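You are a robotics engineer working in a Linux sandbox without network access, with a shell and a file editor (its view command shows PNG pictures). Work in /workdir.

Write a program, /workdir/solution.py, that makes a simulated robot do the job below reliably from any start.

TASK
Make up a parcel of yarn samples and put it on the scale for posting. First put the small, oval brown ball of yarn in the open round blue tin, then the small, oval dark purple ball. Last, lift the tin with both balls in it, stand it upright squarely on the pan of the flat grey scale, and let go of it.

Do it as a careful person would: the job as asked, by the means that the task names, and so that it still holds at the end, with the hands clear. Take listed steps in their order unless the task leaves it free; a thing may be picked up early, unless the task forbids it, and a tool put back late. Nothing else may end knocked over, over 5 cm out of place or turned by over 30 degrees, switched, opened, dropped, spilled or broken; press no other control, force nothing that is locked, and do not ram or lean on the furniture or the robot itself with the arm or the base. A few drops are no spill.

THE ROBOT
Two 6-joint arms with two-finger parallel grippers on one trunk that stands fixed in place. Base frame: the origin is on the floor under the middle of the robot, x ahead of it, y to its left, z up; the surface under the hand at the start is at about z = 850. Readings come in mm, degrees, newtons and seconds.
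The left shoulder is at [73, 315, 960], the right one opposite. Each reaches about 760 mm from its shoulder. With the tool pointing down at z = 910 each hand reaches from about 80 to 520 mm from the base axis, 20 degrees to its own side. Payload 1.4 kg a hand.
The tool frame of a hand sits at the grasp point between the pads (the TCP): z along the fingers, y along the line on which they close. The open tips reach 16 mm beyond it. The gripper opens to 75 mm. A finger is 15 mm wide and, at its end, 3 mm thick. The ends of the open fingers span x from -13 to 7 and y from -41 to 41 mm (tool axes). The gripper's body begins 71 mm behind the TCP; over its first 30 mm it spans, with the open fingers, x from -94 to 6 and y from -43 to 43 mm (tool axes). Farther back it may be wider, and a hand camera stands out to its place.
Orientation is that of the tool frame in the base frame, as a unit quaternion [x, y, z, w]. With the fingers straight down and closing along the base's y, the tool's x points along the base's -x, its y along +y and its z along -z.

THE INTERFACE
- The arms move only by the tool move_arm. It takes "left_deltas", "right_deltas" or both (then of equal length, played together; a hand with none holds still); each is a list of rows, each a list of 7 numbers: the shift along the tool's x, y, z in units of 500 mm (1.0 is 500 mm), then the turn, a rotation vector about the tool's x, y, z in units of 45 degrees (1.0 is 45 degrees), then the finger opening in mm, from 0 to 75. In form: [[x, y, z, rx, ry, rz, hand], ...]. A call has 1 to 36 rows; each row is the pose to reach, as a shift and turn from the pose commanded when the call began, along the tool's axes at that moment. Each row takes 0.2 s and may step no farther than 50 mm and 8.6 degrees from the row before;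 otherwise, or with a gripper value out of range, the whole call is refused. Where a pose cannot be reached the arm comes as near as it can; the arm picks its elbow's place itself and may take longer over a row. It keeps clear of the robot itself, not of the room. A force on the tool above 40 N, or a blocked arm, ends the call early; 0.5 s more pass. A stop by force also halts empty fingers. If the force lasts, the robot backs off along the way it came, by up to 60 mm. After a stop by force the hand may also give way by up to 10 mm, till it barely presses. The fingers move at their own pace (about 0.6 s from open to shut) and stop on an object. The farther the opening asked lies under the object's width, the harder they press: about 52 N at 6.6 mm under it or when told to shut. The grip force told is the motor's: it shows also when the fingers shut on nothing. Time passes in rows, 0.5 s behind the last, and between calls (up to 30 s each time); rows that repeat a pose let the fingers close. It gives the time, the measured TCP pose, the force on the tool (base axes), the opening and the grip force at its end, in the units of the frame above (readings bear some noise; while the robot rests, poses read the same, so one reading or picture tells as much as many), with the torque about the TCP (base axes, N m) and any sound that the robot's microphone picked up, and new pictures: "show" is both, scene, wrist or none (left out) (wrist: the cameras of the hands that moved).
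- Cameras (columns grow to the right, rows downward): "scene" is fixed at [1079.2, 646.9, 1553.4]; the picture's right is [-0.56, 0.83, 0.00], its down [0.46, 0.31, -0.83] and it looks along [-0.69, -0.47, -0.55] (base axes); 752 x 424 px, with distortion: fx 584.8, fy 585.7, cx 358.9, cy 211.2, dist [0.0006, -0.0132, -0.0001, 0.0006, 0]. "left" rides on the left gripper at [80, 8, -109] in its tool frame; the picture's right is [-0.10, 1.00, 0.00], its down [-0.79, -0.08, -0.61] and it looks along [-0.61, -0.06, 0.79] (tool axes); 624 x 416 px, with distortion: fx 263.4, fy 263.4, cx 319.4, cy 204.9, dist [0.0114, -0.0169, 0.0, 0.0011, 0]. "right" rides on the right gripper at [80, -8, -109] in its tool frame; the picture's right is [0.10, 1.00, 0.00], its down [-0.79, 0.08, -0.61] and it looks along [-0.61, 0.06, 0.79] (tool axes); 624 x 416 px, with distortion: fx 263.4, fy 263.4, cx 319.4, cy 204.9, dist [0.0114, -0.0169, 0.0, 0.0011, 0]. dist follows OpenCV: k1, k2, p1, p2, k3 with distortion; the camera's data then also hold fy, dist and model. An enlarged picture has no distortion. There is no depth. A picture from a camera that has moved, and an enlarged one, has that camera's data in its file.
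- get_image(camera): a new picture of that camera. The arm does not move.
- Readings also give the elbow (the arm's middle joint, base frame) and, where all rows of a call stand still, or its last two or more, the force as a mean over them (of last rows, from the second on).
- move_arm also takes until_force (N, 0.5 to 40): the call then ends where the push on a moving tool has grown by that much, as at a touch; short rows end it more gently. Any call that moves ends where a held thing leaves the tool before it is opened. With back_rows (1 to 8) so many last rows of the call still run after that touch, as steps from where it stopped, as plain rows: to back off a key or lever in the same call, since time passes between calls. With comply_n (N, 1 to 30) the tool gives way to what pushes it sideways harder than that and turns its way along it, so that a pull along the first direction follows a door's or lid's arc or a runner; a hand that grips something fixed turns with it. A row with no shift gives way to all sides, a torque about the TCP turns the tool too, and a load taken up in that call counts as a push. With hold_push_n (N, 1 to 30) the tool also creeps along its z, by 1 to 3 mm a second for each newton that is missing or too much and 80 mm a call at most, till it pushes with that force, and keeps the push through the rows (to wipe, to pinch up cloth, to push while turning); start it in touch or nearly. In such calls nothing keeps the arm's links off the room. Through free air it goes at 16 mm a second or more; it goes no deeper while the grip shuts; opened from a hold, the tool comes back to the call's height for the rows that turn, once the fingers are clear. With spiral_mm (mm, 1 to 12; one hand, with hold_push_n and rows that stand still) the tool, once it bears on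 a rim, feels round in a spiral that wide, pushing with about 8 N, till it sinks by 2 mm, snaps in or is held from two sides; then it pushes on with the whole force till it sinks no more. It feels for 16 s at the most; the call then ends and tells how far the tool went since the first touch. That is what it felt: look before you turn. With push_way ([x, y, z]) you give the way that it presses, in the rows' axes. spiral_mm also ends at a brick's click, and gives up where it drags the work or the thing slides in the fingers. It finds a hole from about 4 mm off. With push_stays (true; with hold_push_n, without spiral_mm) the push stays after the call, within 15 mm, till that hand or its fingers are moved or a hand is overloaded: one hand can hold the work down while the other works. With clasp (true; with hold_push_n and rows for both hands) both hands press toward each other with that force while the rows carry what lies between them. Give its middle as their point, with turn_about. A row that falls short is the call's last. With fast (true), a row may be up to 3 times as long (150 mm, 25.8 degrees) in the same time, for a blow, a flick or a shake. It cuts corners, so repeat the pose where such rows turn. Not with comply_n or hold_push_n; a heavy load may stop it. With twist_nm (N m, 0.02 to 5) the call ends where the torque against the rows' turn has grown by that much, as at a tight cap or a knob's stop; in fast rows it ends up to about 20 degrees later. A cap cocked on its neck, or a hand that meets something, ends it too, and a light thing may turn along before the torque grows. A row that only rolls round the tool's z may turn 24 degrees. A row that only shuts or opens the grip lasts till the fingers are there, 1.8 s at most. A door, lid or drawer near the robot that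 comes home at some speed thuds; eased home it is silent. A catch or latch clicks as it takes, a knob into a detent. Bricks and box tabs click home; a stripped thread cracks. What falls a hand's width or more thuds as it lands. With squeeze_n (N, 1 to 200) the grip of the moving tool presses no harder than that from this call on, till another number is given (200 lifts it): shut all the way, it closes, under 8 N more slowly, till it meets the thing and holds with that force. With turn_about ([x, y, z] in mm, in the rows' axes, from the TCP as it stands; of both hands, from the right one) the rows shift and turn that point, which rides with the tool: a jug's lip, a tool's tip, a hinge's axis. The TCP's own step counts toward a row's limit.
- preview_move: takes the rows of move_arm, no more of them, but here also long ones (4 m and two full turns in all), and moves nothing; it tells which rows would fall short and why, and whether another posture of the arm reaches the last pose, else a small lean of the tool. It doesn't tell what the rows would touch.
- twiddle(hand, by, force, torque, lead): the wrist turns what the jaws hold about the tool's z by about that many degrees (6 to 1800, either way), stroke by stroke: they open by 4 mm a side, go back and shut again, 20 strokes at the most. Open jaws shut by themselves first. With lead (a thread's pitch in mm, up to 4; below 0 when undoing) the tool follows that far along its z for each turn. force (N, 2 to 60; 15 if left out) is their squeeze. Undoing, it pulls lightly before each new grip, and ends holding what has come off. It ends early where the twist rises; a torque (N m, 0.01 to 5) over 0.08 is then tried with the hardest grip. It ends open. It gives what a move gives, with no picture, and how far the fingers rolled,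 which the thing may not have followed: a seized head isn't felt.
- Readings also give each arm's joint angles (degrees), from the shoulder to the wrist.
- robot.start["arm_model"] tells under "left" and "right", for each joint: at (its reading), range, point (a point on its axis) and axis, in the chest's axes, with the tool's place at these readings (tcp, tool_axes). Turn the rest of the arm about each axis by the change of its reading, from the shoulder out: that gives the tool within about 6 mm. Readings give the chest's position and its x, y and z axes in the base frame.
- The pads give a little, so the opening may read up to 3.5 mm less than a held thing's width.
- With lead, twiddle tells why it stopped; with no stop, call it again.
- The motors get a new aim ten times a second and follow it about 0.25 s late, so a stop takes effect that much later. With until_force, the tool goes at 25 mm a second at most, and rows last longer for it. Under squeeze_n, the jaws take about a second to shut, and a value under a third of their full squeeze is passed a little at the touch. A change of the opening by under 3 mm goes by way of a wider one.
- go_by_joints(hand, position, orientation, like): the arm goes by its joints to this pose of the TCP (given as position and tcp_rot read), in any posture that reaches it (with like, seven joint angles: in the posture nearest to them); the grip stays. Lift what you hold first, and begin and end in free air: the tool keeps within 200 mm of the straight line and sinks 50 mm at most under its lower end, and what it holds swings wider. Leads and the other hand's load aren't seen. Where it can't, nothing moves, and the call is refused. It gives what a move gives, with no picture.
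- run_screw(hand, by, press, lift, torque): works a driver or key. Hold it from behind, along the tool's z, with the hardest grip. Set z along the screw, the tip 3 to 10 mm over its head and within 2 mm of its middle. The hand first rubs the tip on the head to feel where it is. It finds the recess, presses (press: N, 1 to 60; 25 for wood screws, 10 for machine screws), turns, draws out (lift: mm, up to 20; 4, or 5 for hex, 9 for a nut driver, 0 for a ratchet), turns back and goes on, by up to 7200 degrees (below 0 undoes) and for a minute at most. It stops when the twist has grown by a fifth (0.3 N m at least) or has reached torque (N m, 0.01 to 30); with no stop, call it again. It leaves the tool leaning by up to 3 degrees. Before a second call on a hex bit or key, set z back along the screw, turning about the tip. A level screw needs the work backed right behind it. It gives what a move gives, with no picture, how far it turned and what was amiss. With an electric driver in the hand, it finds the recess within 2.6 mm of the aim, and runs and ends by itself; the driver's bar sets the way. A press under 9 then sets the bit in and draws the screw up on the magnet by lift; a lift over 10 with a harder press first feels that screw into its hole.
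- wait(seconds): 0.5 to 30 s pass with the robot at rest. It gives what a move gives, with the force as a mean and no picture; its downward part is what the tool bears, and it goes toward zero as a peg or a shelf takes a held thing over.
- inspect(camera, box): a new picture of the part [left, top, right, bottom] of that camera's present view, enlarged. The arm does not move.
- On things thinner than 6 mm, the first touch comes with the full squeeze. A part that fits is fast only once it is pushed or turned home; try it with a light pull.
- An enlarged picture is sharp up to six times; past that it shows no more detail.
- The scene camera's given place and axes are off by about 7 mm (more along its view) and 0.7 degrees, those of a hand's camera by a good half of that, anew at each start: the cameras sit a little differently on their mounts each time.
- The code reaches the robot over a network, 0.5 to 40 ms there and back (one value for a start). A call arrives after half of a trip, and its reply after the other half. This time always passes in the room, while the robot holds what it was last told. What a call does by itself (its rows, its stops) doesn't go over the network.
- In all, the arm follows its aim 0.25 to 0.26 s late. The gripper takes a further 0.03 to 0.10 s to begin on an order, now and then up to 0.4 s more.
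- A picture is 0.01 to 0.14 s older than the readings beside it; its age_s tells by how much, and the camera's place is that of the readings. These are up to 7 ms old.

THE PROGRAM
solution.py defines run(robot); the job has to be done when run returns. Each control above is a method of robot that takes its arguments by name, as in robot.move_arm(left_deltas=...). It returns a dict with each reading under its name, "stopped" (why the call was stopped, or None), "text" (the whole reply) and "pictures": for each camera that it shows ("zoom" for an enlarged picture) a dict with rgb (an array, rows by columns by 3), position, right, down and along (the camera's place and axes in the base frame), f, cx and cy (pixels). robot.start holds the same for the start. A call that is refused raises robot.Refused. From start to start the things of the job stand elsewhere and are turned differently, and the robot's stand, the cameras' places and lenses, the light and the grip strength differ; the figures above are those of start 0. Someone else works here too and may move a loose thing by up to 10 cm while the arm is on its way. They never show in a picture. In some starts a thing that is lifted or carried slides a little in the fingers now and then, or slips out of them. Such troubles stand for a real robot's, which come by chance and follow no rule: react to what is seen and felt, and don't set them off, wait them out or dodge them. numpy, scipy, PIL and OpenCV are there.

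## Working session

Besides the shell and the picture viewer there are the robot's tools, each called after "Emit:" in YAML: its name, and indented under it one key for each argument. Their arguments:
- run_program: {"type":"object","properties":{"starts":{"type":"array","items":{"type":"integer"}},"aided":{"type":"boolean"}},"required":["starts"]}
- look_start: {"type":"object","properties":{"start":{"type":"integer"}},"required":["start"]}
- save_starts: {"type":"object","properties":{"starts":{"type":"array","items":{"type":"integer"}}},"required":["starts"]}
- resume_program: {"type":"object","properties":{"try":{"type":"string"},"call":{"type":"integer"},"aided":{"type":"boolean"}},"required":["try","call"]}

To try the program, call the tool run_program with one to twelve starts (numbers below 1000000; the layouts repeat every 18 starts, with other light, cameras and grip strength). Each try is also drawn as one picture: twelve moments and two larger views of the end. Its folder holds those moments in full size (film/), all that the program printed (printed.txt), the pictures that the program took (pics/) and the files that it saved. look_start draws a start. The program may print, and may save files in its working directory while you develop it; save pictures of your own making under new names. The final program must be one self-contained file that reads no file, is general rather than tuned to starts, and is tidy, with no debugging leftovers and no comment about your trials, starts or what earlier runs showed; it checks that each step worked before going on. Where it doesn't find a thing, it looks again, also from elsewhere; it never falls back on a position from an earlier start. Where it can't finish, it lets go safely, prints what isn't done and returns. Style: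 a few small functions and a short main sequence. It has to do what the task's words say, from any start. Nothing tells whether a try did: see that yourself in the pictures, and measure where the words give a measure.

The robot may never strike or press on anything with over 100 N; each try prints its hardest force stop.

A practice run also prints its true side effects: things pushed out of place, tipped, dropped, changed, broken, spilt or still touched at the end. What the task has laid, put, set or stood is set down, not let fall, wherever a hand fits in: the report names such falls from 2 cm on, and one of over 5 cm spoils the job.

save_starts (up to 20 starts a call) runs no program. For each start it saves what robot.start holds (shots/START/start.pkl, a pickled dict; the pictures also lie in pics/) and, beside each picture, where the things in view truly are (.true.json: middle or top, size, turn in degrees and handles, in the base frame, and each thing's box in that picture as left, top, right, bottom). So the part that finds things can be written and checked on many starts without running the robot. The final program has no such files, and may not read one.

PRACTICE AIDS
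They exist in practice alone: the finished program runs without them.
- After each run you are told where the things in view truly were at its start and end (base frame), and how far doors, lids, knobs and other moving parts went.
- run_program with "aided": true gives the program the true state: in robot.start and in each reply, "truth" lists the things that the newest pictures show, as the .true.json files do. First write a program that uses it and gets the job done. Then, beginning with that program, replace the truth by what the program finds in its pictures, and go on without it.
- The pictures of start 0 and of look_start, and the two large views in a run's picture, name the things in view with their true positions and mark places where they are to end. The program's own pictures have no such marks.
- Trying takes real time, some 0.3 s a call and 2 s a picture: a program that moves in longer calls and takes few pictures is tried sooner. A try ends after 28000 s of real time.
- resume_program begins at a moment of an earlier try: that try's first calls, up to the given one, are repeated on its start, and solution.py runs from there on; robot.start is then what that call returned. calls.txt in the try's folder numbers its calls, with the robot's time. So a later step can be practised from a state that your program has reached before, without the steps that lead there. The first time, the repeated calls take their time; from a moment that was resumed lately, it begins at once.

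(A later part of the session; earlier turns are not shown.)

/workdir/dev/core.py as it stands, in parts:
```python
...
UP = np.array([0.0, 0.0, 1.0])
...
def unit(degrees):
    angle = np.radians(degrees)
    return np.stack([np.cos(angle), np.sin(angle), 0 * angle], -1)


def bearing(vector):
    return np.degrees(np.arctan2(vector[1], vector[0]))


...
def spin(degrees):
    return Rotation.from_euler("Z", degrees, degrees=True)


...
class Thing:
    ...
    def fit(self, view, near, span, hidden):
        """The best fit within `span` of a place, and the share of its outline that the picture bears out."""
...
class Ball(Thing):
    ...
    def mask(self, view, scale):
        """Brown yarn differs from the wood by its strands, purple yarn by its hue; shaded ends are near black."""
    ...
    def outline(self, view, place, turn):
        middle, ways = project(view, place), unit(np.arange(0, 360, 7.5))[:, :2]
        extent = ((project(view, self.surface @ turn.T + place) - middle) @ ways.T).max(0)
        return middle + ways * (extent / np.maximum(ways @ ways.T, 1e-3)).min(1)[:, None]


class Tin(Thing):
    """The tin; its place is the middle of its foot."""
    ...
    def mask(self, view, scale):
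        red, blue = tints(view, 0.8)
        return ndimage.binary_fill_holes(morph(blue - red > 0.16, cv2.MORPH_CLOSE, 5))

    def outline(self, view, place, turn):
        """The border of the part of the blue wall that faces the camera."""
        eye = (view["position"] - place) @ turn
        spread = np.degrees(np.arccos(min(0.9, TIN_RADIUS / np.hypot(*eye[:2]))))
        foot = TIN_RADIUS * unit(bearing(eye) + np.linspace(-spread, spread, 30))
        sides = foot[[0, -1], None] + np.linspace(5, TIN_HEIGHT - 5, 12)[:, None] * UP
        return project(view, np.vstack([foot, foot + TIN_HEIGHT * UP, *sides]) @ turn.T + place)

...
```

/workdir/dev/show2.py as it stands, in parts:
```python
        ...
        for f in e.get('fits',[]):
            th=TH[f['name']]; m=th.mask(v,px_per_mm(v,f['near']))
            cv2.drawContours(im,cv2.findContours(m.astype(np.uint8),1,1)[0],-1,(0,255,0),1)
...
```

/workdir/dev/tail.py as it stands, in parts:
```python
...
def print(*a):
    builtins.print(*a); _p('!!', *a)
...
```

```bash
cd /workdir && sed -n '/right scale/,$p' runs/007_start32/full.txt | cut -c1-140 | sed -n 1,75p
```

```text
   see#24 right scale near [506,-205,868] 90 -> [496,-198,866] [2.6,0.2,-5.6] 1.0 OK ERR[6,2,-2]
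   see#25 right scale near [506,-205,868] 90 -> [497,-204,865] [0.1,-0.0,-5.5] 1.0 OK ERR[7,-4,-3]
133-138 r [343,13,1010] hd 48 tilt 25 err [0,0,0] F [-2,-4,-2] w 75.0
   see#26 right tin near [420,98,841] 90 -> [422,96,848] [0.1,0.1,0.0] 0.88 OK ERR[5,-2,-2]
138-140 r [341,93,1010] hd -267 tilt 25 err [1,-1,2] F [-4,-6,-4] w 49.9
140-143 r [341,93,978] hd -267 tilt 25 err [-1,-1,-5] F [2,2,-1] w 49.9
143-145 r [341,93,918] hd -267 tilt 25 err [-1,1,2] F [3,4,1] w 49.9
      TRUTH sample tin [417,98,895] -> [423,117,899] -107.0 3
   grip 0 2.8 [338,94,920]
      TRUTH sample tin [423,117,899] -> [417,107,953] -108.0 3
      TRUTH sample tin [417,107,953] -> [422,113,952] -108.0 2
      TRUTH sample tin [422,113,952] -> [424,114,958] -107.0 3
      TRUTH sample tin [424,114,958] -> [426,117,972] -107.0 4
147-152 r [341,93,989] hd -267 tilt 25 err [0,0,3] F [0,0,-6] w 2.8
      TRUTH sample tin [426,117,972] -> [521,-185,964] -144.0 2
      TRUTH sample tin [521,-185,964] -> [522,-195,970] -144.0 3
152-159 r [447,-161,989] hd 57 tilt 25 err [-3,0,-1] F [-2,0,-7] w 2.8
      TRUTH sample tin [522,-195,970] -> [530,-192,938] -143.0 4
159-161 r [447,-161,943] hd 57 tilt 25 err [5,2,11] F [0,0,-2] w 2.8
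      TRUTH sample tin [530,-192,938] -> [526,-194,925] -143.0 3
161-162 r [447,-161,944] hd 57 tilt 25 err [1,0,-2] F [-1,0,-3] w 2.8
      TRUTH sample tin [526,-194,925] -> [526,-194,918] -143.0 3
162-164 r [447,-161,932] hd 57 tilt 25 err [1,0,2] F [3,-1,0] w 2.8
      TRUTH walnut yarn ball [557,-191,898] -> [554,-193,891] -145.0 90
      TRUTH sample tin [526,-194,918] -> [527,-194,913] -143.0 0
      TRUTH damson yarn ball [500,-210,895] -> [498,-211,891] -149.0 90
   grip 50 49.9 [459,-161,937]
165-167 r [447,-161,995] hd 57 tilt 25 err [4,-1,4] F [-1,-1,-2] w 49.9
167-170 r [402,-229,1010] hd 12 tilt 25 err [2,5,2] F [4,1,1] w 49.9
   see#28 right tin near [515,-206,865] 90 -> [539,-202,856] [-0.0,2.3,0.0] 0.87 OK ERR[12,-8,-12]
170-171 r [385,-229,1010] hd 12 tilt 25 err [-3,-1,0] F [3,1,2] w 49.9
   see#29 right scale near [497,-204,865] 90 -> [499,-209,862] [-0.3,0.7,-6.4] 0.87 OK ERR[9,-9,-6]
171-174 r [472,-157,1010] hd 57 tilt 25 err [0,-4,5] F [-6,-2,-3] w 49.9
174-175 r [472,-157,986] hd 57 tilt 25 err [0,1,4] F [-1,0,0] w 49.9
175-177 r [472,-157,926] hd 57 tilt 25 err [1,0,0] F [0,0,2] w 49.9
      TRUTH sample tin [527,-194,913] -> [548,-186,919] -132.0 4
   grip 0 5.1 [470,-155,923]
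      TRUTH sample tin [548,-186,919] -> [535,-191,928] -132.0 4
      TRUTH sample tin [535,-191,928] -> [543,-192,936] -133.0 4
      TRUTH sample tin [543,-192,936] -> [546,-191,945] -133.0 5
      TRUTH sample tin [546,-191,945] -> [549,-190,950] -132.0 5
179-184 r [472,-157,957] hd 57 tilt 25 err [-1,0,-2] F [0,0,-6] w 5.1
      TRUTH sample tin [549,-190,950] -> [527,-196,957] -132.0 5
184-185 r [450,-166,957] hd 56 tilt 25 err [0,1,4] F [5,2,-3] w 5.1
      TRUTH sample tin [527,-196,957] -> [527,-197,945] -133.0 6
185-186 r [450,-166,940] hd 56 tilt 25 err [0,0,7] F [2,0,-2] w 5.1
      TRUTH sample tin [527,-197,945] -> [528,-197,938] -133.0 6
186-187 r [450,-166,938] hd 56 tilt 25 err [2,0,3] F [-1,0,-3] w 5.1
      TRUTH sample tin [528,-197,938] -> [526,-198,929] -133.0 5
187-188 r [450,-166,931] hd 56 tilt 25 err [0,0,2] F [0,0,-2] w 5.1
      TRUTH walnut yarn ball [565,-185,910] -> [565,-186,891] -136.0 90
      TRUTH sample tin [526,-198,929] -> [529,-199,913] -134.0 0
      TRUTH damson yarn ball [515,-213,907] -> [514,-214,891] 45.0 90
   grip 50 49.8 [463,-164,937]
190-192 r [450,-166,992] hd 56 tilt 25 err [4,-2,5] F [-3,-1,-3] w 49.8
192-194 r [404,-233,1010] hd 11 tilt 25 err [3,3,-1] F [4,0,2] w 49.8
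   see#31 right tin near [517,-211,862] 90 -> [541,-207,855] [0.2,2.4,0.0] 0.87 OK ERR[12,-8,-13]
194-196 r [386,-232,1010] hd 12 tilt 25 err [0,-1,0] F [4,-1,2] w 49.8
   see#32 right scale near [499,-209,862] 90 -> [498,-206,861] [0.1,2.3,-5.9] 0.89 OK ERR[8,-6,-7]
196-199 r [474,-161,1010] hd 56 tilt 25 err [-3,-4,4] F [-6,-2,-2] w 49.8
199-200 r [474,-161,985] hd 56 tilt 25 err [1,1,4] F [0,-1,1] w 49.8
200-202 r [474,-161,925] hd 56 tilt 25 err [-1,0,-1] F [0,0,2] w 49.8
      TRUTH sample tin [529,-199,913] -> [549,-190,921] -122.0 6
   grip 0 4.2 [470,-159,923]
      TRUTH sample tin [549,-190,921] -> [538,-194,928] -122.0 3
      TRUTH sample tin [538,-194,928] -> [544,-195,935] -122.0 5
      TRUTH sample tin [544,-195,935] -> [548,-194,949] -123.0 6
204-207 r [474,-161,956] hd 56 tilt 25 err [-3,0,-5] F [0,0,-5] w 3.7
      TRUTH sample tin [548,-194,949] -> [528,-195,956] -122.0 7
207-209 r [448,-163,956] hd 56 tilt 25 err [1,-1,2] F [10,3,-2] w 3.7
      TRUTH sample tin [528,-195,956] -> [529,-192,944] -122.0 7
209-210 r [448,-163,939] hd 56 tilt 25 err [2,2,5] F [4,1,-2] w 3.7
      TRUTH sample tin [529,-192,944] -> [527,-193,939] -122.0 7
210-211 r [448,-163,934] hd 56 tilt 25 err [1,0,5] F [2,1,-2] w 3.7
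      TRUTH sample tin [527,-193,939] -> [526,-194,929] -122.0 6
```

```bash
cd /workdir && for s in 21 23 27 28 34; do echo == $s; sed -n '/right scale/,$p' runs/007_start$s/full.txt | grep -E "see#|grip|!!|TRUTH sample" | awk '/TRUTH/{l=$0;next} {if(l&&/grip|!!/)print l; l=""; print}' | sed 's/near \[[^]]*\] [0-9]* ->//' | cut -c1-110; done
```

```text
== 21
   see#26 right scale  [624,-248,855] [0.5,3.4,0.8] 1.0 OK ERR[-16,2,-13]
   see#27 right scale  [633,-249,861] [-0.2,0.0,0.7] 1.0 OK ERR[-7,1,-7]
   see#28 right tin  [507,47,845] [0.3,0.3,-0.0] 0.89 OK ERR[-2,-11,-5]
      TRUTH sample tin [509,58,895] -> [501,52,900] -6.0 4
   grip 0 6.2 [426,58,914]
      TRUTH sample tin [646,-251,924] -> [648,-252,913] -39.0 0
   grip 50 50.2 [606,-197,946]
   see#30 right tin  [645,-255,855] [-0.6,1.7,0.0] 0.89 OK ERR[-3,-3,-13]
   see#31 right scale  [634,-253,860] [0.7,0.8,1.0] 0.9 OK ERR[-6,-3,-8]
== 23
   see#26 right scale  [545,-245,876] [0.7,-2.6,0.6] 1.0 OK ERR[5,5,8]
   see#27 right scale  [539,-247,871] [-0.3,0.0,0.6] 1.0 OK ERR[-1,3,3]
   see#28 right tin  [543,52,854] [-0.1,-0.3,0.0] 0.83 OK ERR[0,10,4]
   grip 0 3.3 [463,66,925]
      TRUTH sample tin [550,-252,916] -> [549,-251,913] 23.0 0
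   grip 50 50.1 [509,-195,954]
   see#30 right tin  [554,-249,863] [-0.7,1.8,0.0] 0.79 OK ERR[5,2,-5]
   see#31 right scale  [539,-247,872] [-0.0,-0.2,0.5] 1.0 OK ERR[-1,3,4]
== 27
   see#26 right scale  [487,-303,863] [-0.1,0.8,-0.5] 1.0 OK ERR[-3,-3,-5]
   see#27 right scale  [489,-303,864] [-0.0,0.0,-0.5] 1.0 OK ERR[-1,-3,-4]
   see#28 right tin  [501,-67,848] [0.6,-0.4,-0.0] 0.89 OK ERR[2,-3,-2]
   see#29 right scale  [488,-305,864] [-0.0,0.1,-0.8] 1.0 OK ERR[-2,-5,-4]
      TRUTH sample tin [499,-64,895] -> [498,-62,898] -79.0 2
   grip 0 3.3 [422,-41,918]
      TRUTH sample tin [498,-62,898] -> [480,-59,895] -81.0 0
!! the right arm stopped: stopped in row 1 (right hand): the held thing left the tool; the commanded pose is n
   grip 50 49.6 [420,-44,982]
   see#31 right tin  [483,-65,849] [0.6,-0.3,0.0] 0.87 OK ERR[3,-6,-1]
   see#32 right scale  [488,-305,864] [0.3,0.1,-0.7] 0.97 OK ERR[-2,-5,-4]
   grip 0 2.7 [403,-42,918]
      TRUTH sample tin [510,-300,916] -> [511,-300,913] -109.0 0
   grip 50 50.0 [465,-248,943]
   see#34 right tin  [514,-306,856] [-0.2,1.9,0.0] 0.83 OK ERR[3,-6,-12]
   see#35 right scale  [490,-305,864] [0.6,-0.1,-0.6] 0.94 OK ERR[0,-5,-4]
== 28
   see#24 right scale  [644,-249,867] [0.3,-1.8,2.2] 0.97 OK ERR[4,1,-1]
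   see#25 right scale  [639,-250,862] [0.1,0.0,2.3] 0.95 OK ERR[-1,0,-6]
   see#26 right tin  [503,2,841] [-0.4,1.0,-0.0] 0.88 OK ERR[4,5,-9]
      TRUTH sample tin [499,-3,895] -> [497,-6,896] 92.0 1
   grip 0 6.5 [422,17,912]
      TRUTH sample tin [662,-247,920] -> [664,-247,913] 68.0 0
   grip 50 50.1 [600,-198,950]
   see#28 right tin  [668,-248,860] [-0.3,0.6,-0.0] 0.89 OK ERR[4,-1,-8]
   see#29 right scale  [639,-250,862] [-0.8,0.9,1.9] 1.0 OK ERR[-1,0,-6]
      TRUTH sample tin [664,-247,913] -> [657,-253,914] 61.0 1
   grip 0 7.6 [605,-196,930]
      TRUTH sample tin [647,-255,927] -> [646,-255,915] 61.0 1
   grip 50 50.3 [612,-197,947]
   see#31 right tin  [651,-256,861] [-0.5,0.4,-0.0] 0.89 OK ERR[5,-2,-7]
   see#32 right scale  [640,-251,863] [-1.0,-0.1,1.7] 1.0 OK ERR[0,-1,-5]
      TRUTH sample tin [646,-254,913] -> [644,-258,914] 57.0 1
   grip 0 6.9 [590,-203,930]
      TRUTH sample tin [655,-255,916] -> [656,-255,913] 58.0 0
   grip 50 50.0 [609,-197,938]
   see#34 right tin  [660,-257,860] [-0.4,0.5,0.0] 0.9 OK ERR[4,-2,-8]
   see#35 right scale  [640,-251,863] [-0.1,0.0,2.3] 1.0 OK ERR[0,-1,-5]
== 34
   see#27 right scale  [630,-241,864] [3.5,2.2,-0.7] 1.0 OK ERR[-10,9,-4]
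   see#28 right scale  [636,-250,867] [0.2,-0.1,-0.6] 1.0 OK ERR[-4,0,-1]
   see#29 right tin  [503,-35,845] [0.4,0.5,0.0] 0.75 OK ERR[-2,-4,-5]
      TRUTH sample tin [505,-31,895] -> [500,-33,901] -61.0 5
   grip 0 5.8 [422,-16,916]
      TRUTH sample tin [656,-249,922] -> [658,-251,913] -87.0 0
   grip 50 50.1 [608,-199,950]
   see#31 right tin  [662,-253,852] [-0.4,3.1,-0.0] 0.88 OK ERR[4,-2,-16]
   see#32 right scale  [636,-251,867] [-0.3,-0.1,-0.8] 0.9 OK ERR[-4,-1,-1]
```

```bash
cd /workdir && sed -i "s/th=TH\[f\['name'\]\]/th=TH[f['name']]/" dev/show2.py && cat > dev/t_held.py <<'E'
import sys,pickle,glob,re; sys.path.insert(0,'dev')
from core import *
np.set_printoptions(suppress=True,precision=1)
ims=[]
for run in sorted(glob.glob('runs/007*')):
    n=0
    for i,e in enumerate(pickle.load(open(run+'/log2.pkl','rb'))):
        if e['cam']=='right' and e['tag']=='held' and n<3:
            n+=1
            v=e['view']; p=np.array(e['last']['right_position']); R=Rotation.from_quat(e['last']['right_tcp_rot'])
            y=R.apply([0,1,0]); h=bearing(y)-90
            near=p-81*unit(h+90)-70*UP
            t=Tin(); t.least_in_view=0.3
            q,s=t.fit(v,near,14,[])
            d=spin(-h).apply(q[:3]-near); T=e['truth']['sample tin']
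            print(run[9:],i,'in-hand',d,spin(-h).apply([q[3],q[4],0])[:2],round(s,2),'vs truth',spin(-h).apply(q[:3]-T['centre']+45*UP),'nominal vs truth',spin(-h).apply(near-T['centre']+45*UP),T['tilt'],e['last']['right_gripper_width'])
            im=v['rgb'][:,:,::-1].copy()
            cv2.drawContours(im,cv2.findContours(t.mask(v,1).astype(np.uint8),1,1)[0],-1,(0,255,0),1)
            for u in t.outline(v,q[:3],Rotation.from_euler('XYZ',q[3:],degrees=True).as_matrix()): cv2.circle(im,tuple(np.clip(u,-99,999).round().astype(int)),3,(0,0,255),-1)
            ims.append(cv2.resize(im,None,fx=.5,fy=.5,interpolation=cv2.INTER_AREA))
for run,ids in (('007_start32',[28]),('007_start34',[31]),('007_start23',[30]),('007_start28',[28])):
    log=pickle.load(open('runs/'+run+'/log2.pkl','rb'))
    for i in ids:
        e=log[i]; v=e['view']; q=e['fits'][0]['pose']; t=Tin(); im=v['rgb'][:,:,::-1].copy()
        cv2.drawContours(im,cv2.findContours(t.mask(v,1).astype(np.uint8),1,1)[0],-1,(0,255,0),1)
        for u in t.outline(v,q[:3],Rotation.from_euler('XYZ',q[3:],degrees=True).as_matrix()): cv2.circle(im,tuple(np.clip(u,-99,999).round().astype(int)),1,(0,0,255),-1)
        ims.append(im[50:258,160:472])
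cols=4
while len(ims)%cols: ims.append(np.zeros_like(ims[0]))
cv2.imwrite('dev/a.png',np.vstack([np.hstack(ims[i:i+cols]) for i in range(0,len(ims),cols)]))
E
python dev/t_held.py
```

```text
start21 29 in-hand [-8.9 -4.   4.1] [-3.3 -0.8] 0.97 vs truth [-12.3 -10.2  -7.2] nominal vs truth [ -3.4  -6.1 -11.3] 4 6.2
start23 29 in-hand [-2.6  2.7  5.8] [-0.  -0.1] 1.0 vs truth [ 9.6  2.4 11.2] nominal vs truth [12.1 -0.3  5.4] 0 3.3
start27 30 in-hand [ 1.1 -1.4  1.1] [-0.9  0.1] 0.96 vs truth [-0.6 -3.3 -3.6] nominal vs truth [-1.7 -1.9 -4.7] 2 3.3
start27 33 in-hand [ 3.1 -0.6  1.4] [-0.4 -0.3] 0.93 vs truth [-3.  -3.  -1.1] nominal vs truth [-6.2 -2.4 -2.5] 1 2.7
start28 27 in-hand [ 3.8 -5.7  8.8] [-0.1 -0.1] 1.0 vs truth [12.2 -8.4 -0.6] nominal vs truth [ 8.4 -2.7 -9.4] 1 6.5
start28 30 in-hand [-1.4 -4.7  9.3] [ 0.3 -0.6] 0.98 vs truth [ 9.4 -8.9 -0.2] nominal vs truth [10.8 -4.2 -9.5] 1 7.6
start28 33 in-hand [ 3.8 -5.   5.8] [0.4 0.2] 1.0 vs truth [10.6 -9.  -2.7] nominal vs truth [ 6.7 -4.1 -8.5] 1 6.9
start32 27 in-hand [9.8 2.6 5.1] [-2.   0.7] 0.96 vs truth [-9.3  8.   0.6] nominal vs truth [-19.2   5.4  -4.5] 3 2.8
start32 30 in-hand [10.6  1.5 15.6] [-2.7  1.6] 0.98 vs truth [-6.   2.7 -5. ] nominal vs truth [-16.5   1.2 -20.6] 4 5.1
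start32 33 in-hand [15.7  1.1 15.8] [-3.4  0.2] 0.92 vs truth [-2.4  3.3 -6.8] nominal vs truth [-18.1   2.2 -22.6] 6 4.2
start34 30 in-hand [-10.3  -4.8   9.5] [-3.3 -0.1] 0.95 vs truth [-12.4  -6.4  -0.8] nominal vs truth [ -2.1  -1.6 -10.3] 5 5.8Traceback (most recent call last):
  File "/workdir/dev/t_held.py", line 30, in <module>
    cv2.imwrite('dev/a.png',np.vstack([np.hstack(ims[i:i+cols]) for i in range(0,len(ims),cols)]))
                                       ~~~~~~~~~^^^^^^^^^^^^^^^
    return _nx.concatenate(arrs, 1, dtype=dtype, casting=casting)
           ~~~~~~~~~~~~~~~^^^^^^^^^^^^^^^^^^^^^^^^^^^^^^^^^^^^^^^
ValueError: all the input array dimensions except for the concatenation axis must match exactly, but along dimension 0, the array at index 0 has size 207 and the array at index 3 has size 208
```

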